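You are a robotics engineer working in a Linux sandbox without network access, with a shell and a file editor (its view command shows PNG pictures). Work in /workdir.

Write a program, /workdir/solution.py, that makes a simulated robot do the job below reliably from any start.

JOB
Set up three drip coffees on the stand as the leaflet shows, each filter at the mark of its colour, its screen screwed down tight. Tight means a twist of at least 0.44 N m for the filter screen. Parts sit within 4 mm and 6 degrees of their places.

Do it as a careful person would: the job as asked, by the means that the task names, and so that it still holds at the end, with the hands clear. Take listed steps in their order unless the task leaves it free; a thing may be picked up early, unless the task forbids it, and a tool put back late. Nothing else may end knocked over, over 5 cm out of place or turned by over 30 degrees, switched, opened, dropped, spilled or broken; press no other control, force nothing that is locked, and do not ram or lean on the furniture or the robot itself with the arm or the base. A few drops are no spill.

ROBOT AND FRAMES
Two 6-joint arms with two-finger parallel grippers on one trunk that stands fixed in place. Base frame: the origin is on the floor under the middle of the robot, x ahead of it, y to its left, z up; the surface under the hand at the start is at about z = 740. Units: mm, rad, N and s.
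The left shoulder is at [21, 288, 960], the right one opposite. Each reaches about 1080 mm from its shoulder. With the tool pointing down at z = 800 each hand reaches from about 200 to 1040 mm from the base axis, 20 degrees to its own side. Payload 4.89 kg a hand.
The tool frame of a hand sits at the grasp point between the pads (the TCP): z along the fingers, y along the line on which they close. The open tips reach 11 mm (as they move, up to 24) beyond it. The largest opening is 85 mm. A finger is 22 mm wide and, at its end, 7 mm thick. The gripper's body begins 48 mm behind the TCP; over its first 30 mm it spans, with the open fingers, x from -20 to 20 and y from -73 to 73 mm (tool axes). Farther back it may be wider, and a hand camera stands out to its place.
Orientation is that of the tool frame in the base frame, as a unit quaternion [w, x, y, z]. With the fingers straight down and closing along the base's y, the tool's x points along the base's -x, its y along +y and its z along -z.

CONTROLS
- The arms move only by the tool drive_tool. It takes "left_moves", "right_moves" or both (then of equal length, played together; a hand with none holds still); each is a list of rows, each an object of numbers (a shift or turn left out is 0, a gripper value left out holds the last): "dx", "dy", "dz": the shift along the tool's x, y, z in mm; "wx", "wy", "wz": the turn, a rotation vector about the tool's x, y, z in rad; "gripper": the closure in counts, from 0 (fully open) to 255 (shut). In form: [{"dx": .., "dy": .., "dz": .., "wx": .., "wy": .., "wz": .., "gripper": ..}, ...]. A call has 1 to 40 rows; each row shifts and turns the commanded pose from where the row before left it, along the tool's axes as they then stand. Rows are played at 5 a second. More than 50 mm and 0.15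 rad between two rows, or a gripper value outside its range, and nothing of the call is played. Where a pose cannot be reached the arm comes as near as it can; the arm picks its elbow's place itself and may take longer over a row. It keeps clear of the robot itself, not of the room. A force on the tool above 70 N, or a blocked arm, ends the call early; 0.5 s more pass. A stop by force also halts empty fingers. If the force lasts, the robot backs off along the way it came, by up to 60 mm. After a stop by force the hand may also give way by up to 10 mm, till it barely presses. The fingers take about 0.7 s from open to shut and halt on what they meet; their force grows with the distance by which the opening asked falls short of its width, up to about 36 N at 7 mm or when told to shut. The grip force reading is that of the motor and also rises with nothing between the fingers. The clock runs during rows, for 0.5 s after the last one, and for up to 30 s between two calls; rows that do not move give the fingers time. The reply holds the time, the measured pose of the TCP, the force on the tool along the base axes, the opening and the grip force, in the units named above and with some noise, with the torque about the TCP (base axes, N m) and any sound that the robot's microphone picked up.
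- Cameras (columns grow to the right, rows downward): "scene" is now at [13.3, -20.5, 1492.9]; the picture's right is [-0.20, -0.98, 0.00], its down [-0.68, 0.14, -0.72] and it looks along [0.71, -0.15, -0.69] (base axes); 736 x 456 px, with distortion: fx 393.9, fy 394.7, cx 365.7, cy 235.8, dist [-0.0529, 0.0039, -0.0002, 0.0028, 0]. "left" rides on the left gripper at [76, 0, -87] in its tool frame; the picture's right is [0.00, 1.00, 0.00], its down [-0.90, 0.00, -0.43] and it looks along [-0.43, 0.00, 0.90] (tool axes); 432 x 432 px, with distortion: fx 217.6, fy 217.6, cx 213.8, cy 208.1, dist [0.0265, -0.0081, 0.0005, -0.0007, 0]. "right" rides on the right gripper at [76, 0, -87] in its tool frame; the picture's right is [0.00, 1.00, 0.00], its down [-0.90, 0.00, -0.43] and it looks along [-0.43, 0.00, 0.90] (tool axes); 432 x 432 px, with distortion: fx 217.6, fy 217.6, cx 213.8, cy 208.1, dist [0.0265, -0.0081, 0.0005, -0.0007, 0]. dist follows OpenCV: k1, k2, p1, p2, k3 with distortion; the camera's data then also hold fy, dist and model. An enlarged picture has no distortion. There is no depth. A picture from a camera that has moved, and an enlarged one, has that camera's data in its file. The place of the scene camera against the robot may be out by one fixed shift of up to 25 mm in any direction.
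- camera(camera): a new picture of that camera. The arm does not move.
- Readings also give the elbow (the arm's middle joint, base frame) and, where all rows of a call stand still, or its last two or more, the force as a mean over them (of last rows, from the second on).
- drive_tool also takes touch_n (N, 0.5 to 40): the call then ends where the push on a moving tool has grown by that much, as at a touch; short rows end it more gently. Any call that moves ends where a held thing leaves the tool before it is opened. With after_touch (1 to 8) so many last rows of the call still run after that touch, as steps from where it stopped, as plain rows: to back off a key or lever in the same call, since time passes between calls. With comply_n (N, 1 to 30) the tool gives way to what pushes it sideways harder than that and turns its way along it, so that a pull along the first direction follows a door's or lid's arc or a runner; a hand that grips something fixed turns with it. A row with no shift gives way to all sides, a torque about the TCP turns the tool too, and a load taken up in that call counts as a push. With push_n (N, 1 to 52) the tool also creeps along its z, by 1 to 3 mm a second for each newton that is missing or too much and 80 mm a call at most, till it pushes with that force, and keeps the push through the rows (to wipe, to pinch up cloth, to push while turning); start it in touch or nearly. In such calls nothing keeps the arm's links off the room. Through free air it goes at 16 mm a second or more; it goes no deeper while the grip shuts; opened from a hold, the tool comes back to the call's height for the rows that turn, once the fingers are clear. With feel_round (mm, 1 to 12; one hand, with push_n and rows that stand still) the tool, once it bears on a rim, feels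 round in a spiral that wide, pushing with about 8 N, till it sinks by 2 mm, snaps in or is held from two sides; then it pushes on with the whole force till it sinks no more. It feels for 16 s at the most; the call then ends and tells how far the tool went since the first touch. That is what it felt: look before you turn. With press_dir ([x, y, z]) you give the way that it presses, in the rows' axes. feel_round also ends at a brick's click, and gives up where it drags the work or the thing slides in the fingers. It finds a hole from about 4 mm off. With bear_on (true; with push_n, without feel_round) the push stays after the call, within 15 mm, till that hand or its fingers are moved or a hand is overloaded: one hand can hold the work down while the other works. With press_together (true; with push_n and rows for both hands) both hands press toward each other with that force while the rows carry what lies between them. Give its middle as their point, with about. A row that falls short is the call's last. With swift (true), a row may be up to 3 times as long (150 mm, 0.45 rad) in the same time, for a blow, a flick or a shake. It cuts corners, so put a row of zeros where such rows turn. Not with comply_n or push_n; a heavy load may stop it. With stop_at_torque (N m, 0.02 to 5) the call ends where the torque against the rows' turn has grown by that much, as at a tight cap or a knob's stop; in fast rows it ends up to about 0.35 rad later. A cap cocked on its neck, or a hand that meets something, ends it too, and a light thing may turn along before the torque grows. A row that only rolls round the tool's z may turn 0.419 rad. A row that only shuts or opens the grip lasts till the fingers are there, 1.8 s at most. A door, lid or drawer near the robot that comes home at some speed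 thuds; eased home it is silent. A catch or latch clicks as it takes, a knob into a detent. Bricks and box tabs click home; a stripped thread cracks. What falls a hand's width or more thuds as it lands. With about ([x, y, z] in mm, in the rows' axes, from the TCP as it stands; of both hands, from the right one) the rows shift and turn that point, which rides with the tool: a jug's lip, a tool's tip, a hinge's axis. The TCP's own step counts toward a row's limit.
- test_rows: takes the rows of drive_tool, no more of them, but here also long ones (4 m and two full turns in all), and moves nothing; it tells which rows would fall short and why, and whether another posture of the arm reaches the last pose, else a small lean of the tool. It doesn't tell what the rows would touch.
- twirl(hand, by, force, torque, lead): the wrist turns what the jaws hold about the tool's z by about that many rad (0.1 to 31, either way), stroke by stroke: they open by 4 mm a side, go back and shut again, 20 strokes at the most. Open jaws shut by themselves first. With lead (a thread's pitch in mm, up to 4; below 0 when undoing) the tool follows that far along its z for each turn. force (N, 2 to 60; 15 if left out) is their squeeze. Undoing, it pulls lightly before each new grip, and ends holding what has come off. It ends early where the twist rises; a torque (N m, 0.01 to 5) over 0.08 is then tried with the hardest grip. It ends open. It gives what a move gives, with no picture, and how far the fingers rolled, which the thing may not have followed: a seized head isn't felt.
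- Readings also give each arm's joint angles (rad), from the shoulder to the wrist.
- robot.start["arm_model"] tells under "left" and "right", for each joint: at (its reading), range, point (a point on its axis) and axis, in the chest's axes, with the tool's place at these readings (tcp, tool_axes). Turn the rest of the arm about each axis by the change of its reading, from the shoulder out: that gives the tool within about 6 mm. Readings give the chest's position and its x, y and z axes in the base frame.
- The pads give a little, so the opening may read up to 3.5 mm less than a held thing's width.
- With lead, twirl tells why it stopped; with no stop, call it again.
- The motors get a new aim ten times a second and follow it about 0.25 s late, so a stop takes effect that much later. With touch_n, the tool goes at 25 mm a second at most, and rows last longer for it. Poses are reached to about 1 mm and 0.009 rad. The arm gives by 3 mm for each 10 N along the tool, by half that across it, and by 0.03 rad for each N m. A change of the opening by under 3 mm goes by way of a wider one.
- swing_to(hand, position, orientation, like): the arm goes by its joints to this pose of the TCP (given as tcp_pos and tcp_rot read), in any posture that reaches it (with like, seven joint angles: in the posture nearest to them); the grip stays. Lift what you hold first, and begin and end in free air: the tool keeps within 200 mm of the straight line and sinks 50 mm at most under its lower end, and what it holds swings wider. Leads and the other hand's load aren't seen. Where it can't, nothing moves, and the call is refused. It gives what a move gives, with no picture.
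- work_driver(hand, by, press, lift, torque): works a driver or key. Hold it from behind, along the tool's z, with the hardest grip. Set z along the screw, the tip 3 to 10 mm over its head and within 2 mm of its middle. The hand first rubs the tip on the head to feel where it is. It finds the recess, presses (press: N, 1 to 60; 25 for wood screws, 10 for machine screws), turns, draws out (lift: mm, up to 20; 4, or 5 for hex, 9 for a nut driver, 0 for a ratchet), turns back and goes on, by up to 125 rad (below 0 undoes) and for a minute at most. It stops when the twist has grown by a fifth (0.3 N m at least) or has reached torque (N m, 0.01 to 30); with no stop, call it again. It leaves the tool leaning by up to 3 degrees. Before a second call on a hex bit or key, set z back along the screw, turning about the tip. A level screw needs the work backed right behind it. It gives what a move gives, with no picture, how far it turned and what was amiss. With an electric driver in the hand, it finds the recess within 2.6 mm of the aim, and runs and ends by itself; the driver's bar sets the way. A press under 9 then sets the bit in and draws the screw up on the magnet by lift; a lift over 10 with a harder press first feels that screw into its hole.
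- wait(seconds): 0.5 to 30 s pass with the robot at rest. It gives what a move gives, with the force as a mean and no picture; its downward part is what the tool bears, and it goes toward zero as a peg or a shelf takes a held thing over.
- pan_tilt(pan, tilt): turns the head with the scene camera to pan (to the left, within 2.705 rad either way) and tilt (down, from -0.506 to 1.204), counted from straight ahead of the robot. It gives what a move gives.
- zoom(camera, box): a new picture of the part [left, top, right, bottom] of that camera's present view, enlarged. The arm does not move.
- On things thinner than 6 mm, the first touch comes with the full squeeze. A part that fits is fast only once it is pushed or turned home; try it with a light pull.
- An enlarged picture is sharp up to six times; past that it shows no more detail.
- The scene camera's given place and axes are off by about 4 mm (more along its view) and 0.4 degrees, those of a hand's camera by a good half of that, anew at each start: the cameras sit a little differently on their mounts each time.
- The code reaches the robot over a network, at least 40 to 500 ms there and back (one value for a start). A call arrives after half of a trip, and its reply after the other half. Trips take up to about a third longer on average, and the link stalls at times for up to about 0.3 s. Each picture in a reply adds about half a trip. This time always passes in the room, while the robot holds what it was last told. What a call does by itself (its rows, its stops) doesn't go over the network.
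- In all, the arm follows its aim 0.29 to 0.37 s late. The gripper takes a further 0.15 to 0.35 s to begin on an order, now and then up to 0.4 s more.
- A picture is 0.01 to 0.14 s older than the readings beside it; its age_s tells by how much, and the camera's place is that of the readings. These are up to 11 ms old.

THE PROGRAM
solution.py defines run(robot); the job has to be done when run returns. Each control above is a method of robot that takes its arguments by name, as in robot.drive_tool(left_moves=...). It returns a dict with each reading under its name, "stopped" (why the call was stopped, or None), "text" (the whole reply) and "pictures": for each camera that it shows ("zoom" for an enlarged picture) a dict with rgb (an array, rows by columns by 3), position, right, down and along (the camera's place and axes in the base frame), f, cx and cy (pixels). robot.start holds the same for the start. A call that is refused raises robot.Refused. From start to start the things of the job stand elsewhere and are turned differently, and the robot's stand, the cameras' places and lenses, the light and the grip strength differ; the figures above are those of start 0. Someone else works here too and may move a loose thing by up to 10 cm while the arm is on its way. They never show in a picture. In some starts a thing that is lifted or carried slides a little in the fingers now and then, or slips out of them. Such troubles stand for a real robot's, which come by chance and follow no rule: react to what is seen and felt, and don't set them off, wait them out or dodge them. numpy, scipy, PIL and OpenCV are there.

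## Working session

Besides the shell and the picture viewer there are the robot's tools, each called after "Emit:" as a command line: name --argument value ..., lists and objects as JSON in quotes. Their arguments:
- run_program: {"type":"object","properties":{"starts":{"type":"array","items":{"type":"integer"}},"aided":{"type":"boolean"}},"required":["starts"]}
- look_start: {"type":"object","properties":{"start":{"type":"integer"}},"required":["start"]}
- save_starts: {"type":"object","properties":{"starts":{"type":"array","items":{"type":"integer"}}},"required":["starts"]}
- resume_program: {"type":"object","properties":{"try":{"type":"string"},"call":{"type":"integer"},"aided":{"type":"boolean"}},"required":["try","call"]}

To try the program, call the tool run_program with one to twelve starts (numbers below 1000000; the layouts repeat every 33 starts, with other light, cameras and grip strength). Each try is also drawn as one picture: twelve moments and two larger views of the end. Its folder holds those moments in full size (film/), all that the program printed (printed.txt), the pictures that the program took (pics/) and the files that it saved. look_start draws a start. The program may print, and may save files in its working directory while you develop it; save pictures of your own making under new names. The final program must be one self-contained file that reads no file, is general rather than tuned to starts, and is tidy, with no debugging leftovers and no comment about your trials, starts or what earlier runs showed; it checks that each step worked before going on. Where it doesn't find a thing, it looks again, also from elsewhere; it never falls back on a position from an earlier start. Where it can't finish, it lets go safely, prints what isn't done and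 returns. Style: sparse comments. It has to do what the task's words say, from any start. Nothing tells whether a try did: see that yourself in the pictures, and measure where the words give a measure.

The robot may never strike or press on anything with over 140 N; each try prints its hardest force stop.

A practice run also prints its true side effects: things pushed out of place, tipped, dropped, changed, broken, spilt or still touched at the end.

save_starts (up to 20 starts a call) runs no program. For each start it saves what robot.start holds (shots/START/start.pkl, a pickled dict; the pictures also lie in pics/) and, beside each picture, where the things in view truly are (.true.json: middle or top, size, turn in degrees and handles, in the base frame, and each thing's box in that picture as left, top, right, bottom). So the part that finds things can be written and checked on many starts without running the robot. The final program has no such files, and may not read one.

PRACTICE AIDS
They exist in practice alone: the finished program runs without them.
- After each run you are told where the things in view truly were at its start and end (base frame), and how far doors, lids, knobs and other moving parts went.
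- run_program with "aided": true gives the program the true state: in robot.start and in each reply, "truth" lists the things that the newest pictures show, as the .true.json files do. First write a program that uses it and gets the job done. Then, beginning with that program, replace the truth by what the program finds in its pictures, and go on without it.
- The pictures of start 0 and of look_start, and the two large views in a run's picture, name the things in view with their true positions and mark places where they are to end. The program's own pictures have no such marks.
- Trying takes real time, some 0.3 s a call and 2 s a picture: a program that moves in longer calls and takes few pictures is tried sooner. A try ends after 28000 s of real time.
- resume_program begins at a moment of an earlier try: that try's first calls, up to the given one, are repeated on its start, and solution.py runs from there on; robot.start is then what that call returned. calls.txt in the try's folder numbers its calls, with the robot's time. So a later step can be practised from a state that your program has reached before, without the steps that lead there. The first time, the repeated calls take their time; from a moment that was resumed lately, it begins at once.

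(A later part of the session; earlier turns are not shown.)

Emit:
run_program --starts '[0,1,2,4,5,6,7,8,9,10,11,16]' --aided true

```text
start 0: the program ran to its end; ended at 861 s after 301 calls; force stops 0; side effects: none; picture: runs/018_start0/film.png
truly, at the start (base frame, mm): coffee stand middle [817.0, -193.0, 752.0], turned 0.0 degrees; milk glass middle [957.0, 295.0, 781.0], turned 177.0 degrees; red drip saucer middle [673.0, 214.0, 756.0], turned -101.0 degrees; red filter cup middle [997.0, -469.0, 765.0], turned -100.0 degrees; red filter lid middle [633.0, -302.0, 758.0], turned 63.0 degrees; milk glass middle [920.0, 199.0, 784.0], turned -130.0 degrees; gold drip saucer middle [693.0, -26.0, 749.0], turned 126.0 degrees; gold filter cup middle [1090.0, -517.0, 765.0], turned -63.0 degrees; gold filter lid middle [852.0, -412.0, 766.0], turned 165.0 degrees; milk glass middle [908.0, 98.0, 784.0], turned 109.0 degrees; blue drip saucer middle [775.0, 103.0, 757.0], turned -171.0 degrees; blue filter cup middle [949.0, -348.0, 772.0], turned -90.0 degrees; blue filter lid middle [906.0, -66.0, 758.0], turned 36.0 degrees; filter screen middle [754.0, -365.0, 769.0], turned -166.0 degrees; filter screen middle [818.0, -501.0, 769.0], turned -89.0 degrees; filter screen middle [834.0, -660.0, 761.0], turned -152.0 degrees
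truly, at the end (base frame, mm): coffee stand middle [817.0, -193.0, 752.0], turned 0.0 degrees; milk glass middle [817.0, -186.0, 788.0], turned 146.0 degrees; red drip saucer middle [673.0, 215.0, 756.0], turned -101.0 degrees; red filter cup middle [997.0, -469.0, 765.0], turned -100.0 degrees; red filter lid middle [633.0, -302.0, 758.0], turned 63.0 degrees; milk glass middle [911.0, -186.0, 788.0], turned -161.0 degrees; gold drip saucer middle [668.0, -51.0, 749.0], turned 130.0 degrees; gold filter cup middle [1090.0, -517.0, 765.0], turned -63.0 degrees; gold filter lid middle [852.0, -412.0, 766.0], turned 165.0 degrees; milk glass middle [751.0, -16.0, 766.0], turned 68.0 degrees; blue drip saucer middle [775.0, 103.0, 757.0], turned -171.0 degrees; blue filter cup middle [949.0, -348.0, 772.0], turned -90.0 degrees; blue filter lid middle [906.0, -66.0, 758.0], turned 36.0 degrees; filter screen middle [754.0, -365.0, 769.0], turned -166.0 degrees; filter screen middle [818.0, -501.0, 769.0], turned -89.0 degrees; filter screen middle [834.0, -660.0, 761.0], turned -152.0 degrees
Trouble: the left hand was stopped on its way
Trouble: a glass is missing
Trouble: a glass is missing
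Trouble: a glass is missing
Trouble: a glass is missing
Trouble: a glass is missing
Trouble: a glass is missing
Trouble: a glass is missing
Trouble: the fingers missed the glass
Giving up: the fingers missed the glass
Not done at well 1: glass, saucer, cup, screen, lid, screwing down
Not done at well 2: saucer, cup, screen, lid, screwing down
Not done at well 3: saucer, cup, screen, lid, screwing down
cpu 243 s, real 1492 s, peak 226 MB

start 1: the program ran to its end; ended at 1185 s after 818 calls; force stops 0; side effects: ca screen1 is still touched; picture: runs/018_start1/film.png
truly, at the start (base frame, mm): coffee stand middle [827.0, -67.0, 752.0], turned 39.0 degrees; milk glass middle [962.0, 333.0, 784.0], turned -32.0 degrees; red drip saucer middle [815.0, 245.0, 757.0], turned -90.0 degrees; red filter cup middle [1003.0, -499.0, 770.0], turned 86.0 degrees; red filter lid middle [741.0, -440.0, 766.0], turned 33.0 degrees; milk glass middle [1032.0, 456.0, 776.0], turned -135.0 degrees; gold drip saucer middle [899.0, 135.0, 757.0], turned 129.0 degrees; gold filter cup middle [1074.0, -369.0, 765.0], turned -112.0 degrees; gold filter lid middle [830.0, -594.0, 758.0], turned -24.0 degrees; milk glass middle [693.0, 183.0, 776.0], turned 102.0 degrees; blue drip saucer middle [755.0, 434.0, 752.0], turned -90.0 degrees; blue filter cup middle [961.0, -344.0, 773.0], turned -94.0 degrees; blue filter lid middle [718.0, -300.0, 763.0], turned 0.0 degrees; filter screen middle [832.0, -321.0, 769.0], turned -174.0 degrees; filter screen middle [858.0, -383.0, 769.0], turned -89.0 degrees; filter screen middle [846.0, -444.0, 769.0], turned 95.0 degrees
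truly, at the end (base frame, mm): coffee stand middle [791.0, -61.0, 752.0], turned 47.0 degrees; milk glass middle [786.0, -56.0, 788.0], turned -62.0 degrees; red drip saucer middle [721.0, -123.0, 827.0], turned -127.0 degrees; red filter cup middle [722.0, -123.0, 852.0], turned 116.0 degrees; milk glass middle [721.0, -124.0, 788.0], turned -164.0 degrees; gold drip saucer middle [786.0, -56.0, 827.0], turned 114.0 degrees; gold filter cup middle [785.0, -56.0, 852.0], turned -90.0 degrees; milk glass middle [849.0, 14.0, 788.0], turned 85.0 degrees; blue drip saucer middle [850.0, 15.0, 827.0], turned -123.0 degrees; blue filter cup middle [850.0, 16.0, 852.0], turned -78.0 degrees; blue filter lid middle [718.0, -300.0, 763.0], turned 0.0 degrees; filter screen middle [785.0, -56.0, 871.0], turned -158.0 degrees; filter screen middle [724.0, 17.0, 813.0], turned -120.0 degrees; bamboo board middle [865.0, 245.0, 746.0], turned -90.0 degrees; leaflet middle [1132.0, -68.0, 873.0], turned -91.0 degrees; bamboo board middle [858.0, -383.0, 746.0], turned -89.0 degrees
Trouble: the right hand was stopped on its way
Trouble: the screen does not sit right
Trouble: the screen does not go home
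Trouble: the screen does not go home
Trouble: the screen does not go home
Trouble: the screen does not go home
Trouble: the screen does not go home
Trouble: the screen does not go home
Trouble: the screen does not go home
Giving up: the screen does not go home
Trouble: the screen does not go home
Not done at well 1: screen, lid, screwing down
Not done at well 2: screen, lid, screwing down
Not done at well 3: lid
cpu 132 s, real 2277 s, peak 279 MB

start 2: the program ran to its end; ended at 1221 s after 769 calls; force stops 0; side effects: ca screen0 is still touched; picture: runs/018_start2/film.png
truly, at the start (base frame, mm): coffee stand middle [825.0, -170.0, 752.0], turned -90.0 degrees; milk glass middle [896.0, 45.0, 784.0], turned 120.0 degrees; red drip saucer middle [654.0, 115.0, 750.0], turned -101.0 degrees; red filter cup middle [1054.0, -660.0, 765.0], turned -1.0 degrees; red filter lid middle [637.0, -512.0, 758.0], turned 38.0 degrees; milk glass middle [1053.0, 185.0, 776.0], turned -151.0 degrees; gold drip saucer middle [793.0, 139.0, 757.0], turned -71.0 degrees; gold filter cup middle [693.0, -95.0, 765.0], turned -103.0 degrees; gold filter lid middle [1014.0, -452.0, 758.0], turned -21.0 degrees; milk glass middle [671.0, 254.0, 780.0], turned 163.0 degrees; blue drip saucer middle [915.0, 333.0, 752.0], turned 12.0 degrees; blue filter cup middle [665.0, -628.0, 769.0], turned -135.0 degrees; blue filter lid middle [693.0, -357.0, 766.0], turned -77.0 degrees; filter screen middle [889.0, -350.0, 769.0], turned 154.0 degrees; filter screen middle [799.0, -521.0, 769.0], turned -170.0 degrees; filter screen middle [791.0, -596.0, 769.0], turned -85.0 degrees
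truly, at the end (base frame, mm): coffee stand middle [825.0, -170.0, 752.0], turned -90.0 degrees; milk glass middle [833.0, -75.0, 788.0], turned 119.0 degrees; red drip saucer middle [832.0, -76.0, 827.0], turned -162.0 degrees; red filter cup middle [832.0, -78.0, 852.0], turned 57.0 degrees; red filter lid middle [637.0, -512.0, 758.0], turned 38.0 degrees; milk glass middle [832.0, -265.0, 788.0], turned 179.0 degrees; gold drip saucer middle [835.0, -170.0, 827.0], turned -85.0 degrees; gold filter cup middle [835.0, -170.0, 852.0], turned -116.0 degrees; gold filter lid middle [1014.0, -452.0, 758.0], turned -21.0 degrees; milk glass middle [834.0, -170.0, 788.0], turned 134.0 degrees; blue filter lid middle [693.0, -357.0, 766.0], turned -77.0 degrees; filter screen middle [653.0, -236.0, 827.0], turned 148.0 degrees; filter screen middle [835.0, -170.0, 871.0], turned -137.0 degrees; filter screen middle [832.0, -78.0, 866.0], turned -31.0 degrees; bamboo board middle [815.0, -485.0, 746.0], turned -90.0 degrees; bamboo board middle [815.0, 145.0, 746.0], turned -90.0 degrees
Trouble: the screen does not sit right
Trouble: the screen does not go home
Trouble: the screen does not go home
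Trouble: the screen does not go home
Trouble: the screen does not go home
Trouble: the screen does not go home
Trouble: the screen does not go home
Trouble: the screen does not go home
Trouble: the screen does not go home
Giving up: the screen does not go home
Trouble: the screen does not go home
Not done at well 1: lid
Not done at well 2: screen, lid, screwing down
Not done at well 3: screen, lid, screwing down
cpu 119 s, real 2244 s, peak 228 MB

start 4: the program ran to its end; ended at 667 s after 264 calls; force stops 0; side effects: none; picture: runs/018_start4/film.png
truly, at the start (base frame, mm): coffee stand middle [825.0, -120.0, 752.0], turned -90.0 degrees; milk glass middle [985.0, 354.0, 776.0], turned -68.0 degrees; red drip saucer middle [995.0, 231.0, 749.0], turned -112.0 degrees; red filter cup middle [936.0, -419.0, 773.0], turned 89.0 degrees; red filter lid middle [1043.0, -547.0, 758.0], turned -103.0 degrees; milk glass middle [942.0, -60.0, 776.0], turned -75.0 degrees; gold drip saucer middle [873.0, 183.0, 757.0], turned -90.0 degrees; gold filter cup middle [930.0, -213.0, 765.0], turned -105.0 degrees; gold filter lid middle [667.0, -430.0, 759.0], turned -129.0 degrees; milk glass middle [680.0, -164.0, 776.0], turned 149.0 degrees; blue drip saucer middle [738.0, 209.0, 757.0], turned -37.0 degrees; blue filter cup middle [647.0, -557.0, 765.0], turned 23.0 degrees; blue filter lid middle [674.0, -330.0, 763.0], turned -111.0 degrees; filter screen middle [815.0, -330.0, 769.0], turned -90.0 degrees; filter screen middle [827.0, -436.0, 769.0], turned -111.0 degrees; filter screen middle [901.0, -636.0, 761.0], turned -142.0 degrees
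truly, at the end (base frame, mm): coffee stand middle [825.0, -120.0, 752.0], turned -90.0 degrees; milk glass middle [833.0, -213.0, 788.0], turned -110.0 degrees; red drip saucer middle [833.0, -25.0, 827.0], turned -142.0 degrees; red filter cup middle [936.0, -419.0, 773.0], turned 89.0 degrees; red filter lid middle [1043.0, -547.0, 758.0], turned -103.0 degrees; milk glass middle [833.0, -120.0, 788.0], turned -75.0 degrees; gold drip saucer middle [833.0, -120.0, 827.0], turned -104.0 degrees; gold filter cup middle [762.0, -542.0, 773.0], turned -135.0 degrees; gold filter lid middle [667.0, -430.0, 759.0], turned -129.0 degrees; milk glass middle [833.0, -25.0, 788.0], turned 145.0 degrees; blue drip saucer middle [833.0, -212.0, 827.0], turned -64.0 degrees; blue filter cup middle [647.0, -557.0, 765.0], turned 23.0 degrees; blue filter lid middle [674.0, -330.0, 763.0], turned -111.0 degrees; filter screen middle [815.0, -330.0, 769.0], turned -90.0 degrees; filter screen middle [827.0, -436.0, 769.0], turned -111.0 degrees; filter screen middle [901.0, -636.0, 761.0], turned -142.0 degrees
Trouble: the gold saucer does not sit right
Trouble: the right hand was stopped on its way
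Trouble: no free way for the gold saucer
Trouble: the gold saucer is not where it was
Trouble: the gold saucer is not where it was
Trouble: the gold saucer is not where it was
Trouble: the gold saucer is not where it was
Trouble: the gold saucer is not where it was
Trouble: the gold saucer is not where it was
Giving up: the gold saucer is not where it was
Not done at well 1: cup, screen, lid, screwing down
Not done at well 2: saucer, cup, screen, lid, screwing down
Not done at well 3: cup, screen, lid, screwing down
cpu 164 s, real 1263 s, peak 231 MB

start 5: the program ran to its end; ended at 526 s after 290 calls; force stops 0; side effects: none; picture: runs/018_start5/film.png
truly, at the start (base frame, mm): coffee stand middle [796.0, -75.0, 752.0], turned 137.0 degrees; milk glass middle [757.0, 456.0, 776.0], turned -117.0 degrees; red drip saucer middle [815.0, 245.0, 757.0], turned -90.0 degrees; red filter cup middle [908.0, -489.0, 773.0], turned -96.0 degrees; red filter lid middle [815.0, -456.0, 766.0], turned -7.0 degrees; milk glass middle [899.0, 458.0, 776.0], turned -57.0 degrees; gold drip saucer middle [952.0, 274.0, 757.0], turned -120.0 degrees; gold filter cup middle [940.0, -297.0, 773.0], turned 102.0 degrees; gold filter lid middle [697.0, -331.0, 758.0], turned 68.0 degrees; milk glass middle [917.0, 162.0, 784.0], turned 125.0 degrees; blue drip saucer middle [704.0, 279.0, 750.0], turned -51.0 degrees; blue filter cup middle [707.0, -536.0, 765.0], turned 130.0 degrees; blue filter lid middle [1047.0, -377.0, 758.0], turned 7.0 degrees; filter screen middle [837.0, -314.0, 769.0], turned 162.0 degrees; filter screen middle [904.0, -397.0, 769.0], turned 141.0 degrees; filter screen middle [897.0, -573.0, 761.0], turned 109.0 degrees
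truly, at the end (base frame, mm): coffee stand middle [796.0, -75.0, 752.0], turned 137.0 degrees; milk glass middle [859.0, -144.0, 788.0], turned -160.0 degrees; red drip saucer middle [859.0, -146.0, 827.0], turned -119.0 degrees; red filter cup middle [859.0, -147.0, 852.0], turned -66.0 degrees; red filter lid middle [815.0, -456.0, 766.0], turned -7.0 degrees; milk glass middle [792.0, -82.0, 788.0], turned -93.0 degrees; gold drip saucer middle [792.0, -83.0, 827.0], turned -151.0 degrees; gold filter cup middle [792.0, -82.0, 852.0], turned 117.0 degrees; gold filter lid middle [697.0, -331.0, 758.0], turned 68.0 degrees; milk glass middle [722.0, -18.0, 788.0], turned 110.0 degrees; blue drip saucer middle [724.0, -18.0, 827.0], turned -65.0 degrees; blue filter cup middle [725.0, -18.0, 852.0], turned 176.0 degrees; blue filter lid middle [1047.0, -377.0, 758.0], turned 7.0 degrees; filter screen middle [859.0, -147.0, 871.0], turned 176.0 degrees; filter screen middle [904.0, -397.0, 769.0], turned 141.0 degrees; filter screen middle [897.0, -573.0, 761.0], turned 109.0 degrees
Trouble: the left hand was stopped on its way
Trouble: there is no room to work
Trouble: there is no room to work
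Trouble: there is no room to work
Trouble: there is no room to work
Trouble: there is no room to work
Trouble: there is no room to work
Trouble: there is no room to work
Trouble: there is no room to work
Giving up: there is no room to work
Not done at well 1: lid, screwing down
Not done at well 2: screen, lid, screwing down
Not done at well 3: screen, lid, screwing down
cpu 151 s, real 1191 s, peak 230 MB

start 6: the program ran to its end; ended at 606 s after 308 calls; force stops 0; side effects: none; picture: runs/018_start6/film.png
truly, at the start (base frame, mm): coffee stand middle [825.0, -70.0, 752.0], turned -90.0 degrees; milk glass middle [736.0, 340.0, 784.0], turned 147.0 degrees; red drip saucer middle [775.0, 147.0, 757.0], turned 32.0 degrees; red filter cup middle [869.0, -607.0, 765.0], turned 32.0 degrees; red filter lid middle [719.0, -80.0, 758.0], turned -105.0 degrees; milk glass middle [654.0, 210.0, 776.0], turned -44.0 degrees; gold drip saucer middle [1009.0, 242.0, 749.0], turned -105.0 degrees; gold filter cup middle [906.0, -254.0, 773.0], turned 169.0 degrees; gold filter lid middle [687.0, -610.0, 758.0], turned -51.0 degrees; milk glass middle [713.0, 9.0, 776.0], turned 170.0 degrees; blue drip saucer middle [944.0, 433.0, 752.0], turned -171.0 degrees; blue filter cup middle [937.0, -420.0, 773.0], turned -68.0 degrees; blue filter lid middle [679.0, -325.0, 764.0], turned -28.0 degrees; filter screen middle [762.0, -285.0, 769.0], turned -2.0 degrees; filter screen middle [801.0, -424.0, 769.0], turned 114.0 degrees; filter screen middle [815.0, -490.0, 769.0], turned -90.0 degrees
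truly, at the end (base frame, mm): coffee stand middle [825.0, -70.0, 752.0], turned -90.0 degrees; milk glass middle [834.0, -165.0, 788.0], turned 116.0 degrees; red drip saucer middle [775.0, 147.0, 757.0], turned 32.0 degrees; red filter cup middle [869.0, -607.0, 765.0], turned 32.0 degrees; red filter lid middle [719.0, -80.0, 758.0], turned -105.0 degrees; milk glass middle [834.0, -70.0, 788.0], turned -59.0 degrees; gold drip saucer middle [1009.0, 242.0, 749.0], turned -105.0 degrees; gold filter cup middle [906.0, -254.0, 773.0], turned 169.0 degrees; gold filter lid middle [687.0, -610.0, 758.0], turned -51.0 degrees; milk glass middle [665.0, 36.0, 776.0], turned 171.0 degrees; blue drip saucer middle [944.0, 433.0, 752.0], turned -171.0 degrees; blue filter cup middle [937.0, -420.0, 773.0], turned -68.0 degrees; blue filter lid middle [679.0, -325.0, 764.0], turned -28.0 degrees; filter screen middle [762.0, -285.0, 769.0], turned -2.0 degrees; filter screen middle [801.0, -424.0, 769.0], turned 114.0 degrees; filter screen middle [815.0, -490.0, 769.0], turned -90.0 degrees
Trouble: the stand is not where it was
Trouble: the stand is not where it was
Trouble: the stand is not where it was
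Trouble: the stand is not where it was
Trouble: the stand is not where it was
Trouble: the stand is not where it was
Trouble: the stand is not where it was
Trouble: the stand is not where it was
Trouble: the stand is not where it was
Giving up: the stand is not where it was
Not done at well 1: glass, saucer, cup, screen, lid, screwing down
Not done at well 2: saucer, cup, screen, lid, screwing down
Not done at well 3: saucer, cup, screen, lid, screwing down
cpu 188 s, real 1286 s, peak 226 MB

start 7: the program ran to its end; ended at 1568 s after 1022 calls; force stops 0; side effects: ca screen0 is still touched; picture: runs/018_start7/film.png
truly, at the start (base frame, mm): coffee stand middle [875.0, -70.0, 752.0], turned -90.0 degrees; milk glass middle [853.0, 136.0, 784.0], turned -115.0 degrees; red drip saucer middle [957.0, 164.0, 757.0], turned -109.0 degrees; red filter cup middle [1055.0, -509.0, 765.0], turned 136.0 degrees; red filter lid middle [960.0, -461.0, 766.0], turned -81.0 degrees; milk glass middle [969.0, 448.0, 776.0], turned 175.0 degrees; gold drip saucer middle [712.0, 135.0, 750.0], turned -10.0 degrees; gold filter cup middle [894.0, -349.0, 773.0], turned -176.0 degrees; gold filter lid middle [728.0, -289.0, 763.0], turned 179.0 degrees; milk glass middle [748.0, -103.0, 776.0], turned -62.0 degrees; blue drip saucer middle [715.0, 357.0, 750.0], turned -10.0 degrees; blue filter cup middle [1055.0, -391.0, 765.0], turned 95.0 degrees; blue filter lid middle [745.0, -370.0, 766.0], turned -80.0 degrees; filter screen middle [856.0, -253.0, 769.0], turned 73.0 degrees; filter screen middle [873.0, -426.0, 769.0], turned 78.0 degrees; filter screen middle [695.0, -464.0, 761.0], turned 54.0 degrees
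truly, at the end (base frame, mm): coffee stand middle [844.0, -70.0, 752.0], turned -90.0 degrees; milk glass middle [851.0, -69.0, 788.0], turned -115.0 degrees; red drip saucer middle [853.0, 26.0, 827.0], turned -132.0 degrees; red filter cup middle [854.0, 25.0, 852.0], turned 164.0 degrees; red filter lid middle [960.0, -461.0, 766.0], turned -81.0 degrees; milk glass middle [852.0, -165.0, 788.0], turned 131.0 degrees; gold drip saucer middle [851.0, -68.0, 827.0], turned -23.0 degrees; gold filter cup middle [851.0, -67.0, 852.0], turned -159.0 degrees; gold filter lid middle [728.0, -289.0, 763.0], turned 179.0 degrees; milk glass middle [852.0, 25.0, 788.0], turned -52.0 degrees; blue drip saucer middle [853.0, -165.0, 827.0], turned -40.0 degrees; blue filter cup middle [853.0, -164.0, 852.0], turned 109.0 degrees; blue filter lid middle [745.0, -370.0, 766.0], turned -80.0 degrees; filter screen middle [716.0, -217.0, 801.0], turned 91.0 degrees; filter screen middle [851.0, -67.0, 871.0], turned 110.0 degrees; filter screen middle [854.0, 25.0, 866.0], turned 91.0 degrees
Trouble: the screen does not get tight
Trouble: the screen does not get tight
Trouble: the screen does not sit right
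Trouble: the screen does not go home
Trouble: the screen does not go home
Trouble: the screen does not go home
Trouble: the screen does not go home
Trouble: the screen does not go home
Trouble: the screen does not go home
Giving up: the screen does not go home
Trouble: the screen does not go home
Not done at well 1: lid
Not done at well 2: screen, lid, screwing down
Not done at well 3: screen, lid, screwing down
cpu 161 s, real 3308 s, peak 280 MB

start 8: the program ran to its end; ended at 1732 s after 903 calls; force stops 0; side effects: ca cup blue is still touched; picture: runs/018_start8/film.png
truly, at the start (base frame, mm): coffee stand middle [825.0, -120.0, 752.0], turned -90.0 degrees; milk glass middle [780.0, 319.0, 784.0], turned -174.0 degrees; red drip saucer middle [741.0, 230.0, 757.0], turned -114.0 degrees; red filter cup middle [632.0, -571.0, 765.0], turned 150.0 degrees; red filter lid middle [823.0, -579.0, 766.0], turned 103.0 degrees; milk glass middle [953.0, 268.0, 782.0], turned -39.0 degrees; gold drip saucer middle [672.0, -186.0, 749.0], turned -63.0 degrees; gold filter cup middle [930.0, -359.0, 773.0], turned -171.0 degrees; gold filter lid middle [743.0, -547.0, 766.0], turned -92.0 degrees; milk glass middle [799.0, 104.0, 784.0], turned -153.0 degrees; blue drip saucer middle [670.0, 83.0, 753.0], turned 83.0 degrees; blue filter cup middle [974.0, -459.0, 770.0], turned 128.0 degrees; blue filter lid middle [736.0, -424.0, 766.0], turned -146.0 degrees; filter screen middle [849.0, -317.0, 769.0], turned 13.0 degrees; filter screen middle [846.0, -414.0, 769.0], turned -178.0 degrees; filter screen middle [897.0, -552.0, 769.0], turned -76.0 degrees
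truly, at the end (base frame, mm): coffee stand middle [825.0, -119.0, 752.0], turned -90.0 degrees; milk glass middle [834.0, -213.0, 788.0], turned 156.0 degrees; red drip saucer middle [834.0, -24.0, 827.0], turned -134.0 degrees; red filter cup middle [835.0, -25.0, 852.0], turned -167.0 degrees; red filter lid middle [823.0, -579.0, 766.0], turned 103.0 degrees; milk glass middle [833.0, -118.0, 788.0], turned -105.0 degrees; gold drip saucer middle [832.0, -118.0, 827.0], turned -74.0 degrees; gold filter cup middle [833.0, -119.0, 852.0], turned -164.0 degrees; gold filter lid middle [743.0, -547.0, 766.0], turned -92.0 degrees; milk glass middle [833.0, -24.0, 788.0], turned -169.0 degrees; blue drip saucer middle [834.0, -214.0, 827.0], turned 53.0 degrees; blue filter cup middle [300.0, -520.0, 975.0], turned -99.0 degrees; blue filter lid middle [736.0, -424.0, 766.0], turned -146.0 degrees; filter screen middle [833.0, -119.0, 866.0], turned 20.0 degrees; filter screen middle [835.0, -25.0, 866.0], turned -141.0 degrees; filter screen middle [301.0, -520.0, 994.0], turned 72.0 degrees
Trouble: the screen does not get tight
Trouble: the screen does not get tight
Trouble: the screen does not sit right
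Trouble: the blue cup is not on its place any more
Trouble: the screen is not where it was set down
Trouble: a screen is missing
Trouble: a screen is missing
Trouble: a screen is missing
Trouble: a screen is missing
Giving up: a screen is missing
Not done at well 1: lid
Not done at well 2: lid
Not done at well 3: screen, lid, screwing down
cpu 185 s, real 3694 s, peak 232 MB

start 9: the program ran to its end; ended at 1039 s after 503 calls; force stops 0; side effects: pressed on pantry with the arm or base; picture: runs/018_start9/film.png
truly, at the start (base frame, mm): coffee stand middle [875.0, -70.0, 752.0], turned -90.0 degrees; milk glass middle [967.0, 367.0, 784.0], turned 121.0 degrees; red drip saucer middle [815.0, 245.0, 757.0], turned -90.0 degrees; red filter cup middle [692.0, -319.0, 765.0], turned -86.0 degrees; red filter lid middle [740.0, -164.0, 758.0], turned 12.0 degrees; milk glass middle [935.0, 127.0, 784.0], turned 167.0 degrees; gold drip saucer middle [699.0, 148.0, 749.0], turned -67.0 degrees; gold filter cup middle [682.0, -477.0, 765.0], turned 163.0 degrees; gold filter lid middle [790.0, -418.0, 766.0], turned -20.0 degrees; milk glass middle [1015.0, 272.0, 776.0], turned -68.0 degrees; blue drip saucer middle [815.0, 350.0, 757.0], turned -90.0 degrees; blue filter cup middle [951.0, -385.0, 773.0], turned -90.0 degrees; blue filter lid middle [736.0, 12.0, 758.0], turned 122.0 degrees; filter screen middle [865.0, -280.0, 769.0], turned -90.0 degrees; filter screen middle [774.0, -339.0, 769.0], turned -79.0 degrees; filter screen middle [915.0, -478.0, 769.0], turned 119.0 degrees
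truly, at the end (base frame, mm): coffee stand middle [851.0, -66.0, 752.0], turned -90.0 degrees; milk glass middle [860.0, -160.0, 788.0], turned 75.0 degrees; red drip saucer middle [858.0, 28.0, 827.0], turned -61.0 degrees; red filter cup middle [858.0, 28.0, 852.0], turned -72.0 degrees; red filter lid middle [903.0, -369.0, 766.0], turned -2.0 degrees; milk glass middle [860.0, -66.0, 788.0], turned 166.0 degrees; gold drip saucer middle [859.0, -67.0, 827.0], turned -113.0 degrees; gold filter cup middle [860.0, -68.0, 852.0], turned -167.0 degrees; gold filter lid middle [790.0, -418.0, 766.0], turned -20.0 degrees; milk glass middle [857.0, 28.0, 788.0], turned -85.0 degrees; blue drip saucer middle [860.0, -159.0, 827.0], turned -121.0 degrees; blue filter cup middle [860.0, -160.0, 852.0], turned -75.0 degrees; blue filter lid middle [736.0, 12.0, 758.0], turned 122.0 degrees; filter screen middle [860.0, -68.0, 871.0], turned -76.0 degrees; filter screen middle [858.0, 28.0, 866.0], turned -54.0 degrees; filter screen middle [860.0, -160.0, 871.0], turned 149.0 degrees
Trouble: the stand is not where it was
Trouble: the screen does not sit right
Trouble: the screen does not go home
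Trouble: the left hand was stopped on its way
Trouble: the left hand was stopped on its way
Trouble: the left hand was stopped on its way
Trouble: the left hand was stopped on its way
Trouble: the left hand was stopped on its way
Trouble: the left hand was stopped on its way
Giving up: the left hand was stopped on its way
Trouble: the left hand was stopped on its way
Not done at well 1: lid
Not done at well 2: screen, lid, screwing down
Not done at well 3: lid, screwing down
cpu 135 s, real 1872 s, peak 276 MB

start 10: the program ran to its end; ended at 663 s after 356 calls; force stops 0; side effects: none; picture: runs/018_start10/film.png
truly, at the start (base frame, mm): coffee stand middle [860.0, -46.0, 752.0], turned -165.0 degrees; milk glass middle [940.0, 330.0, 784.0], turned -90.0 degrees; red drip saucer middle [820.0, 225.0, 757.0], turned -90.0 degrees; red filter cup middle [1008.0, -513.0, 770.0], turned 79.0 degrees; red filter lid middle [699.0, -327.0, 758.0], turned 87.0 degrees; milk glass middle [993.0, 253.0, 784.0], turned 18.0 degrees; gold drip saucer middle [722.0, 327.0, 750.0], turned -172.0 degrees; gold filter cup middle [855.0, -287.0, 773.0], turned 10.0 degrees; gold filter lid middle [725.0, -503.0, 763.0], turned 88.0 degrees; milk glass middle [819.0, 104.0, 784.0], turned -86.0 degrees; blue drip saucer middle [957.0, 451.0, 749.0], turned 13.0 degrees; blue filter cup middle [1004.0, -370.0, 770.0], turned 156.0 degrees; blue filter lid middle [719.0, -206.0, 761.0], turned 37.0 degrees; filter screen middle [874.0, -178.0, 761.0], turned -169.0 degrees; filter screen middle [865.0, -385.0, 769.0], turned -90.0 degrees; filter screen middle [879.0, -514.0, 769.0], turned -96.0 degrees
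truly, at the end (base frame, mm): coffee stand middle [818.0, -112.0, 752.0], turned 164.0 degrees; milk glass middle [907.0, -145.0, 788.0], turned -120.0 degrees; red drip saucer middle [907.0, -145.0, 827.0], turned -119.0 degrees; red filter cup middle [907.0, -145.0, 852.0], turned 109.0 degrees; red filter lid middle [699.0, -327.0, 758.0], turned 87.0 degrees; milk glass middle [726.0, -94.0, 788.0], turned -11.0 degrees; gold drip saucer middle [817.0, -119.0, 827.0], turned -50.0 degrees; gold filter cup middle [818.0, -119.0, 852.0], turned 26.0 degrees; gold filter lid middle [725.0, -503.0, 763.0], turned 88.0 degrees; milk glass middle [816.0, -120.0, 788.0], turned -101.0 degrees; blue drip saucer middle [726.0, -95.0, 827.0], turned -31.0 degrees; blue filter cup middle [727.0, -95.0, 852.0], turned 171.0 degrees; blue filter lid middle [719.0, -206.0, 761.0], turned 37.0 degrees; filter screen middle [827.0, -502.0, 769.0], turned 178.0 degrees; filter screen middle [907.0, -145.0, 871.0], turned -75.0 degrees; filter screen middle [879.0, -514.0, 769.0], turned -96.0 degrees
Trouble: the fingers missed the screen
Trouble: there is no room to work
Trouble: there is no room to work
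Trouble: there is no room to work
Trouble: there is no room to work
Trouble: there is no room to work
Trouble: there is no room to work
Trouble: there is no room to work
Trouble: there is no room to work
Giving up: there is no room to work
Not done at well 1: lid, screwing down
Not done at well 2: screen, lid, screwing down
Not done at well 3: screen, lid, screwing down
cpu 139 s, real 1372 s, peak 276 MB

start 11: the program ran to its end; ended at 2099 s after 1183 calls; force stops 0; side effects: none; picture: runs/018_start11/film.png
truly, at the start (base frame, mm): coffee stand middle [825.0, -120.0, 752.0], turned -90.0 degrees; milk glass middle [968.0, 198.0, 780.0], turned 115.0 degrees; red drip saucer middle [813.0, 185.0, 757.0], turned 86.0 degrees; red filter cup middle [1011.0, -435.0, 765.0], turned 167.0 degrees; red filter lid middle [666.0, -109.0, 758.0], turned 100.0 degrees; milk glass middle [786.0, 404.0, 776.0], turned 147.0 degrees; gold drip saucer middle [936.0, 319.0, 757.0], turned 128.0 degrees; gold filter cup middle [925.0, -350.0, 773.0], turned -3.0 degrees; gold filter lid middle [910.0, -445.0, 766.0], turned 97.0 degrees; milk glass middle [742.0, 64.0, 784.0], turned -100.0 degrees; blue drip saucer middle [685.0, 314.0, 756.0], turned 92.0 degrees; blue filter cup middle [675.0, -411.0, 770.0], turned -45.0 degrees; blue filter lid middle [650.0, -511.0, 758.0], turned 69.0 degrees; filter screen middle [808.0, -353.0, 769.0], turned 24.0 degrees; filter screen middle [793.0, -448.0, 769.0], turned -47.0 degrees; filter screen middle [763.0, -529.0, 769.0], turned 71.0 degrees
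truly, at the end (base frame, mm): coffee stand middle [824.0, -119.0, 752.0], turned -90.0 degrees; milk glass middle [833.0, -118.0, 788.0], turned 87.0 degrees; red drip saucer middle [832.0, -26.0, 827.0], turned 58.0 degrees; red filter cup middle [832.0, -27.0, 852.0], turned -166.0 degrees; red filter lid middle [666.0, -109.0, 758.0], turned 100.0 degrees; milk glass middle [832.0, -212.0, 788.0], turned 102.0 degrees; gold drip saucer middle [834.0, -118.0, 827.0], turned 68.0 degrees; gold filter cup middle [835.0, -117.0, 852.0], turned 13.0 degrees; gold filter lid middle [910.0, -445.0, 766.0], turned 97.0 degrees; milk glass middle [832.0, -25.0, 788.0], turned -131.0 degrees; blue drip saucer middle [831.0, -212.0, 827.0], turned -42.0 degrees; blue filter cup middle [831.0, -211.0, 852.0], turned -30.0 degrees; blue filter lid middle [650.0, -511.0, 758.0], turned 69.0 degrees; filter screen middle [808.0, -353.0, 769.0], turned 24.0 degrees; filter screen middle [832.0, -27.0, 866.0], turned -26.0 degrees; filter screen middle [763.0, -529.0, 769.0], turned 71.0 degrees
Trouble: the blue saucer does not go home
Trouble: the fingers missed the blue saucer
Trouble: the blue saucer does not go home
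Trouble: the blue saucer does not go home
Trouble: the screen does not get tight
Trouble: the screen does not get tight
Trouble: the screen does not get tight
Trouble: the screen does not get tight
Trouble: the screen does not get tight
Giving up: the screen does not get tight
Not done at well 1: lid, screwing down
Not done at well 2: screen, lid, screwing down
Not done at well 3: screen, lid, screwing down
cpu 203 s, real 4384 s, peak 236 MB

start 16: the program ran to its end; ended at 1234 s after 596 calls; force stops 0; side effects: none; picture: runs/018_start16/film.png
truly, at the start (base frame, mm): coffee stand middle [883.0, -71.0, 752.0], turned -91.0 degrees; milk glass middle [935.0, 155.0, 784.0], turned 91.0 degrees; red drip saucer middle [778.0, 238.0, 757.0], turned -91.0 degrees; red filter cup middle [789.0, -282.0, 773.0], turned 169.0 degrees; red filter lid middle [872.0, -500.0, 766.0], turned -84.0 degrees; milk glass middle [946.0, 284.0, 784.0], turned 120.0 degrees; gold drip saucer middle [729.0, 59.0, 752.0], turned 93.0 degrees; gold filter cup middle [954.0, -270.0, 773.0], turned -96.0 degrees; gold filter lid middle [796.0, -386.0, 766.0], turned -6.0 degrees; milk glass middle [1048.0, 282.0, 776.0], turned 82.0 degrees; blue drip saucer middle [820.0, 374.0, 757.0], turned 164.0 degrees; blue filter cup middle [976.0, -474.0, 773.0], turned -27.0 degrees; blue filter lid middle [703.0, -117.0, 758.0], turned -51.0 degrees; filter screen middle [870.0, -301.0, 769.0], turned 178.0 degrees; filter screen middle [888.0, -369.0, 769.0], turned 172.0 degrees; filter screen middle [703.0, -409.0, 761.0], turned 107.0 degrees
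truly, at the end (base frame, mm): coffee stand middle [847.0, -66.0, 752.0], turned -91.0 degrees; milk glass middle [855.0, 29.0, 788.0], turned 90.0 degrees; red drip saucer middle [856.0, 30.0, 827.0], turned -107.0 degrees; red filter cup middle [857.0, 30.0, 852.0], turned -178.0 degrees; red filter lid middle [872.0, -500.0, 766.0], turned -84.0 degrees; milk glass middle [856.0, -66.0, 788.0], turned 89.0 degrees; gold drip saucer middle [855.0, -65.0, 827.0], turned 47.0 degrees; gold filter cup middle [856.0, -64.0, 852.0], turned -82.0 degrees; gold filter lid middle [796.0, -386.0, 766.0], turned -6.0 degrees; milk glass middle [854.0, -160.0, 788.0], turned 38.0 degrees; blue drip saucer middle [853.0, -160.0, 827.0], turned 164.0 degrees; blue filter cup middle [852.0, -161.0, 852.0], turned -12.0 degrees; blue filter lid middle [703.0, -117.0, 758.0], turned -51.0 degrees; filter screen middle [856.0, -64.0, 871.0], turned -171.0 degrees; filter screen middle [852.0, -161.0, 871.0], turned -178.0 degrees; filter screen middle [857.0, 30.0, 866.0], turned 145.0 degrees
Trouble: the stand is not where it was
Trouble: the glass does not sit right
Trouble: the stand is not where it was
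Trouble: the screen does not sit right
Trouble: the screen does not go home
Trouble: the left hand was stopped on its way
Trouble: the left hand was stopped on its way
Trouble: the left hand was stopped on its way
Trouble: the left hand was stopped on its way
Giving up: the left hand was stopped on its way
Trouble: the left hand was stopped on its way
Not done at well 1: lid
Not done at well 2: screen, lid, screwing down
Not done at well 3: lid, screwing down
cpu 178 s, real 2212 s, peak 278 MB
```

```bash
cd /workdir; grep -h -B3 -A4 "left the tool" runs/018_start*/log.txt | cut -c1-200 | grep -v "^ *[0-9]*/ *[0-9]* #[0-9]* stand"; grep -h "measure screen" runs/018_start*/log.txt | cut -c1-150 | grep -E " 8[67][0-9]\.[0-9]\] moved" | head -40
```

```text
  #71 measure glass 0.74 [906.9  97.6 782.8] moved [ 0.  -0.2 -0.7] tilt 0.4 truth d=[-1.1 -0.4 -1.2] tilt 0
    feel left False short [-1.2 -1.  -0.3] F [0.3, -0.2, 0.6]
  182/ 363 #75 PLACE glass [ 722.2 -185.   788. ] 0 head 15
    #76 STOP stopped in row 12 (left hand): the held thing left the tool; the commanded pose is now the measured one
Trouble: the left hand was stopped on its way
  truth [('red drip saucer', [673.0, 215.0, 756.0], 20), ('milk glass', [750.0, -17.0, 766.0], 87), ('blue filter cup', [949.0, -348.0, 772.0], 17)]
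Trouble: a glass is missing
--
  #204 measure gold cup 0.95 [1074.  -369.1  764.8] moved [ 0.  -0.3 -0.4] tilt 0.9 truth d=[-0.  -0.1 -0.2] tilt 0
    feel right False short [1.4 1.4 0.3] F [-0.1, 0.3, 1.1]
  366/ 800 #208 PLACE gold cup [785.6 -56.4 852. ] 1 head 60
    #209 STOP stopped in row 7 (right hand): the held thing left the tool; the commanded pose is now the measured one
Trouble: the right hand was stopped on its way
  truth [('blue filter lid', [718.0, -300.0, 763.0], 14)]
  375/ 844 #216 PICK gold cup [1056. -325.  769.] right head 45 lean 38
--
    feel right False short [ 0.  -0.5  0.5] F [-1.2, 0.4, 0.1]
  379/ 780 #161 PLACE blue saucer [ 833.5 -212.8  826.5] 2 head 45
    #162 ['heard: thud']
    #162 STOP stopped in row 10 (right hand): the held thing left the tool; the commanded pose is now the measured one
Trouble: the right hand was stopped on its way
  truth [('blue filter lid', [674.0, -330.0, 763.0], 13)]
  389/ 825 #169 PICK blue saucer [750. 139. 755.] right head 75 lean 0
--
  #49 measure glass 0.77 [898.7 458.  775.2] moved [-0.1  0.5 -0.7] tilt 0.7 truth d=[-0.3 -0.  -0.8] tilt 0
    feel left False short [0.7 0.6 0.7] F [0.1, -0.4, -0.1]
  126/ 289 #53 PLACE glass [791.2 -80.4 788. ] 1 head 285
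    #54 STOP stopped in row 7 (left hand): the held thing left the tool; the commanded pose is now the measured one
Trouble: the left hand was stopped on its way
  truth []
  134/ 337 #61 PICK glass [903. 462. 780.] left head 330 lean 10
  #399 measure screen 0.67 [783.8 -57.6 874.5] moved [-0.2  0.2  2.6] tilt 5.2 truth d=[-0.2 -0.6  3.5] tilt 0
  #354 measure screen 0.82 [856.9  30.9 870.8] moved [-0.4 -0.1 -0.6] tilt 0.6 truth d=[-0.1 -0.1 -0.2] tilt 0
  #481 measure screen 0.66 [857.2 -64.2 874.9] moved [0.2 0.2 3.8] tilt 5.0 truth d=[ 0.2 -0.2  3.9] tilt 0
  #580 measure screen 0.70 [ 852.  -161.5  870.2] moved [-0.4 -0.5 -1.2] tilt 1.0 truth d=[ 0.  -0.5 -0.8] tilt 0
  #239 measure screen 0.73 [832.4 -77.7 870.1] moved [ 0.2 -0.9 -1.3] tilt 0.8 truth d=[ 0.4 -1.7 -0.9] tilt 0
  #364 measure screen 0.68 [ 833.6 -169.3  874.7] moved [ 0.  -0.1  3.9] tilt 4.8 truth d=[-0.4 -0.3  3.7] tilt 0
  #253 measure screen 0.68 [ 859.4 -147.2  870.7] moved [-0.2  0.  -0.7] tilt 0.5 truth d=[ 0.4 -0.2 -0.3] tilt 0
  #678 measure screen 0.67 [850.2 -69.2 875.8] moved [ 0.5 -0.1  4.9] tilt 5.5 truth d=[ 0.2 -0.2  4.8] tilt 0
  #240 measure screen 0.59 [835.5 -25.6 869.2] moved [-1.6  0.2 -1.8] tilt 0.8 truth d=[-1.5  1.4 -1.8] tilt 0
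  #503 measure screen 0.60 [ 833.  -117.4  869.2] moved [-0.8  1.4 -1.7] tilt 1.0 truth d=[-0.   1.6 -1.8] tilt 0
  #749 measure screen 0.67 [ 835.4 -214.1  874.8] moved [-0.3 -0.9  3.7] tilt 5.6 truth d=[ 0.4 -0.1  3.8] tilt 0
  #760 measure screen 0.79 [ 835.5 -213.6  871.6] moved [ 0.1  0.5 -3.2] tilt 0.5 truth d=[0.5 0.4 0.6] tilt 0
  #370 measure screen 0.67 [859.3 -66.8 876.1] moved [0.2 0.3 3.6] tilt 5.6 truth d=[0.3 0.2 5.1] tilt 0
  #466 measure screen 0.64 [ 859.7 -160.8  870.5] moved [-0.5 -0.9 -0.9] tilt 1.1 truth d=[-0.3 -0.8 -0.5] tilt 0
```

```bash
cd /workdir && grep -A34 "#399 measure" runs/018_start1/log.txt | cut -c1-190; echo ------; grep -n -B6 -A3 -m2 "stand is not" runs/018_start6/log.txt | cut -c1-190;  echo -----; grep -B8 -A3 "stand is not" runs/018_start9/log.txt runs/018_start16/log.txt | cut -c10-190
```

```text
  #399 measure screen 0.67 [783.8 -57.6 874.5] moved [-0.2  0.2  2.6] tilt 5.2 truth d=[-0.2 -0.6  3.5] tilt 0
Trouble: the screen does not sit right
  680/1480 #405 stand [790.7  -60.27 752.     0.     0.     0.82] ['red', 'gold', 'blue'] table [659.14 -64.15   0.  ] leaflet [ 1.04228e+03 -6.35900e+01 -2.00000e-02] boards [[866.16, 248.9
  truth [('blue filter lid', [718.0, -300.0, 763.0], 14)]
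  680/1481 #405 PICK screen [ 861. -381.  766.] right head 300 lean 0
  #409 measure screen 0.91 [ 857.3 -382.   769.9] moved [-0.1 -0.3  1.6] tilt 0.3 truth d=[-0.7  1.   0.9] tilt 0
    feel right False short [-2.   1.7 -0.4] F [0.3, -0.1, -0.1]
  707/1505 #413 PLACE screen [784.7 -57.1 871. ] 1 head 330
  #415 measure gold cup 0.48 [782.6 -57.3 851.9] moved [-2.1 -0.2 -0.1] tilt 0.8 truth d=[-1.4 -0.3 -0.1] tilt 0
  #417 measure screen 0.85 [786.9 -59.2 913.2] moved [-0.5 -0.5 -0.2] tilt 0.3 truth d=[-1.1 -0.2  0.2] tilt 0
    held [ 2.3  0.7 35.4] [ -0.4   0.3 -57.3] open 15.8
    aim [0.03 0.01]
    feel right True short [-1.5  0.8  6.8] F [-0.1, 0.7, 2.3]
  #422 measure screen 0.60 [786.4 -58.9 904.7] moved [ 4.1 -1.3 -6.4] tilt 6.5 truth d=[ 0.4 -2.9 33.7] tilt 0
    held [ 6.6 -0.3 41.8] [ -4.4   5.1 -56.9] open 15.3
    aim [-0.26  0.38]
    feel right True short [ 1.7 -0.9 11.6] F [0.6, -0.4, 0.8]
  #431 measure screen 0.59 [789.6 -59.2 907.2] moved [ 9.6 -3.1 -5. ] tilt 5.1 truth d=[ 4.6 -3.2 36.2] tilt 0
    held [16.8 -2.8 45.8] [  0.3   7.2 -56.8] open 15.3
    aim [ 0.57 -0.12]
    feel right True short [0.3 0.  7.6] F [-0.2, 0.5, 1.6]
  #440 measure screen 0.56 [789.7 -58.4 907.3] moved [ 7.5 -0.6 -4.7] tilt 7.3 truth d=[ 4.7 -2.4 36.3] tilt 0
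    held [23.5 -6.6 50. ] [  7.4   6.8 -56.4] open 15.3
    aim [0.69 0.42]
    feel right False short [ 1.  -1.   1.9] F [0.3, -0.4, 1.6]
  #449 measure screen 0.59 [792.5 -56.6 910.2] moved [ 9.7 -0.3 -2.5] tilt 5.9 truth d=[ 7.5 -0.6 39.2] tilt 0
    held [ 31.7 -11.6  53. ] [ 12.6   9.9 -55. ] open 15.3
    aim [-0.22  0.5 ]
    feel right False short [1.1 0.3 1.3] F [0.8, 0.2, -0.3]
  #458 measure screen 0.78 [785.1 -56.8 909.5] moved [ 4.   1.6 -2.9] tilt 1.6 truth d=[ 0.1 -0.8 38.5] tilt 0
    held [ 33.6 -15.5  55.7] [ 13.7  11.1 -54.5] open 15.3
    aim [-0.52 -0.23]
    feel right False short [-0.9  1.3  0.5] F [0.4, 0.2, -0.5]
Trouble: the screen does not go home
  778/1644 #466 PLACE screen [729.1  35.9 761. ] None head 330
------
14-    feel left True short [ 0.4 -1.1  4.2] F [-0.3, -0.6, 0.5]
15-  #48 measure glass 0.71 [ 833.2 -163.2  788.1] moved [-0.1  0.1  1.1] tilt 1.2 truth d=[-0.8  1.8  0.1] tilt 0
16-  114/ 248 #48 PICK glass [655. 211. 780.] left head 60 lean 0
17-  #52 measure glass 0.57 [654.3 209.5 775. ] moved [-0.4 -1.6 -5.1] tilt 0.2 truth d=[ 0.3 -0.5 -1. ] tilt 0
18-    feel left False short [0.1 0.  0.6] F [0.3, -1.0, 0.1]
19-  134/ 291 #56 PLACE glass [832.1  24.8 788. ] 0 head 45
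20:Trouble: the stand is not where it was
21-  137/ 303 #58 PLACE glass [763.8 284.9 784. ] None head 60
22-  #62 measure glass 0.61 [764.  285.7 803.1] moved [-0.1 -0.5  0.6] tilt 0.6 truth d=[-0.  -0.3 -0.9] tilt 0
23-    held [ 0.2  0.2 25.7] [  0.1  -0.6 -57.3] open 53.5
--
37-    feel left True short [-0.1 -0.5  4.7] F [0.5, 0.0, 0.1]
38-  #93 measure glass 0.70 [833.3 -69.3 788.1] moved [-0.1 -0.1  0. ] tilt 1.0 truth d=[-0.7  0.7  0.1] tilt 0
39-  202/ 462 #93 PICK glass [710.  10. 780.] left head 45 lean 0
40-  #97 measure glass 0.62 [711.9   9.2 774.8] moved [-0.4 -0.7 -1.1] tilt 0.1 truth d=[-1.1  0.2 -1.2] tilt 0
41-    feel left False short [ 0.3 -0.1 -0.5] F [0.8, 0.3, 0.4]
42-  222/ 493 #101 PLACE glass [832.9  24.8 788. ] 0 head 45
43:Trouble: the stand is not where it was
44-  224/ 498 #103 PLACE glass [663.8  34.9 776. ] None head 45
45-  #107 measure glass 0.63 [664.2  34.9 795.5] moved [-0.7 -0.4  0.4] tilt 0.3 truth d=[-0.8 -1.1 -0.5] tilt 1
46-    held [ 0.3 -0.2 25.6] [  0.2  -0.2 -57.3] open 55.2
-----
start9/log.txt-  stand [874.28 -70.93 752.     0.     0.     4.72] truth d=[-0.7 -0.9 -0. ] tilt 0
start9/log.txt-    feel right False short [ 0.  -1.2  0.3] F [0.0, -0.5, -0.9]
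start9/log.txt-    feel right True short [0.4 0.1 5.4] F [-0.3, -1.6, -2.5]
start9/log.txt-  stand [850.14 -66.38 752.     0.     0.    -1.56] truth d=[-0.9 -1.4 -0. ] tilt 0
start9/log.txt-  117/ 232 #39 PICK glass [941. 126. 781.] left head 315 lean 30
start9/log.txt-  #44 measure glass 0.77 [934.4 125.6 783. ] moved [-0.5 -0.1  3.9] tilt 0.7 truth d=[-0.6 -1.4 -1. ] tilt 0
start9/log.txt-    feel left False short [-0.3 -0.6 -1.4] F [0.3, -0.5, 0.0]
start9/log.txt-  142/ 282 #48 PLACE glass [ 859.2 -160.3  788. ] 2 head 300
start9/log.txt:Trouble: the stand is not where it was
start9/log.txt-  145/ 294 #50 PLACE glass [802.6 130.8 784. ] None head 315
start9/log.txt-  #54 measure glass 0.77 [801.3 132.  801.2] moved [-0.3  0.  -0.7] tilt 1.4 truth d=[-0.7  0.  -1.8] tilt 1
start9/log.txt-    held [-10.5   0.2  26.5] [ 29.7   0.7 -49. ] open 55.0

start16/log.txt-  stand [882.52 -71.28 752.     0.     0.     4.7 ] truth d=[-0.5 -0.3  0. ] tilt 0
start16/log.txt-    feel right False short [-0.2  1.1  0.4] F [0.6, 0.3, -0.5]
start16/log.txt-    feel right True short [0.3 0.1 6.5] F [-0.7, 0.4, -3.6]
start16/log.txt-  stand [846.65 -65.66 752.     0.     0.     4.7 ] truth d=[-0.4  0.3  0. ] tilt 0
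start16/log.txt-  127/ 258 #41 PICK glass [955. 286. 781.] left head 315 lean 30
start16/log.txt-  #46 measure glass 0.76 [946.  283.1 783.2] moved [ 0.  -0.2  1. ] tilt 1.0 truth d=[-0.  -0.9 -0.8] tilt 0
start16/log.txt-    feel left False short [0.7 0.8 1.1] F [0.6, -0.1, 0.3]
start16/log.txt-  152/ 310 #50 PLACE glass [ 853.8 -159.7  788. ] 2 head 285
start16/log.txt:Trouble: the stand is not where it was
start16/log.txt-  156/ 321 #52 PLACE glass [829.5 134.7 784. ] None head 300
start16/log.txt-  #56 measure glass 0.74 [830.7 135.  798.6] moved [ 0.5  0.8 -0.7] tilt 1.1 truth d=[ 0.7  0.  -2.4] tilt 1
start16/log.txt-    held [-11.1  -0.8  28.8] [ 29.6   0.  -49.1] open 53.7

start16/log.txt-  #96 measure glass 0.79 [ 853.3 -160.5  789.6] moved [-0.7 -0.4  0.8] tilt 5.8 truth d=[ 0.3 -0.5 -0.4] tilt 5
start16/log.txt-Trouble: the glass does not sit right
start16/log.txt-  257/ 566 #103 stand [847.22 -65.97 752.     0.     0.     4.7 ] ['red', 'gold', 'blue'] table [659.34 -65.52   0.  ] leaflet [ 1.0342e+03 -3.9740e+01  3.0000e-02] 
start16/log.txt-  truth []
start16/log.txt-  257/ 567 #103 PICK glass [1047.  281.  781.] left head 330 lean 30
start16/log.txt-  #107 measure glass 0.75 [1048.8  281.8  775.4] moved [ 6.4 -0.7 -3.9] tilt 0.8 truth d=[ 0.8 -0.2 -0.6] tilt 0
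start16/log.txt-    feel left False short [ 0.   0.  -0.5] F [-0.2, 0.0, 0.7]
start16/log.txt-  295/ 625 #111 PLACE glass [ 853.7 -160.1  788. ] 2 head 300
start16/log.txt:Trouble: the stand is not where it was
start16/log.txt-  299/ 639 #113 PLACE glass [729.3 -40.5 776. ] None head 300
start16/log.txt-  #117 measure glass 0.78 [730.2 -38.9 793.4] moved [ 0.1  0.5 -0.8] tilt 1.9 truth d=[ 0.2  0.1 -1.6] tilt 1
start16/log.txt-    held [-10.5  -0.3  27.5] [ 30.1   0.3 -48.8] open 54.7
```

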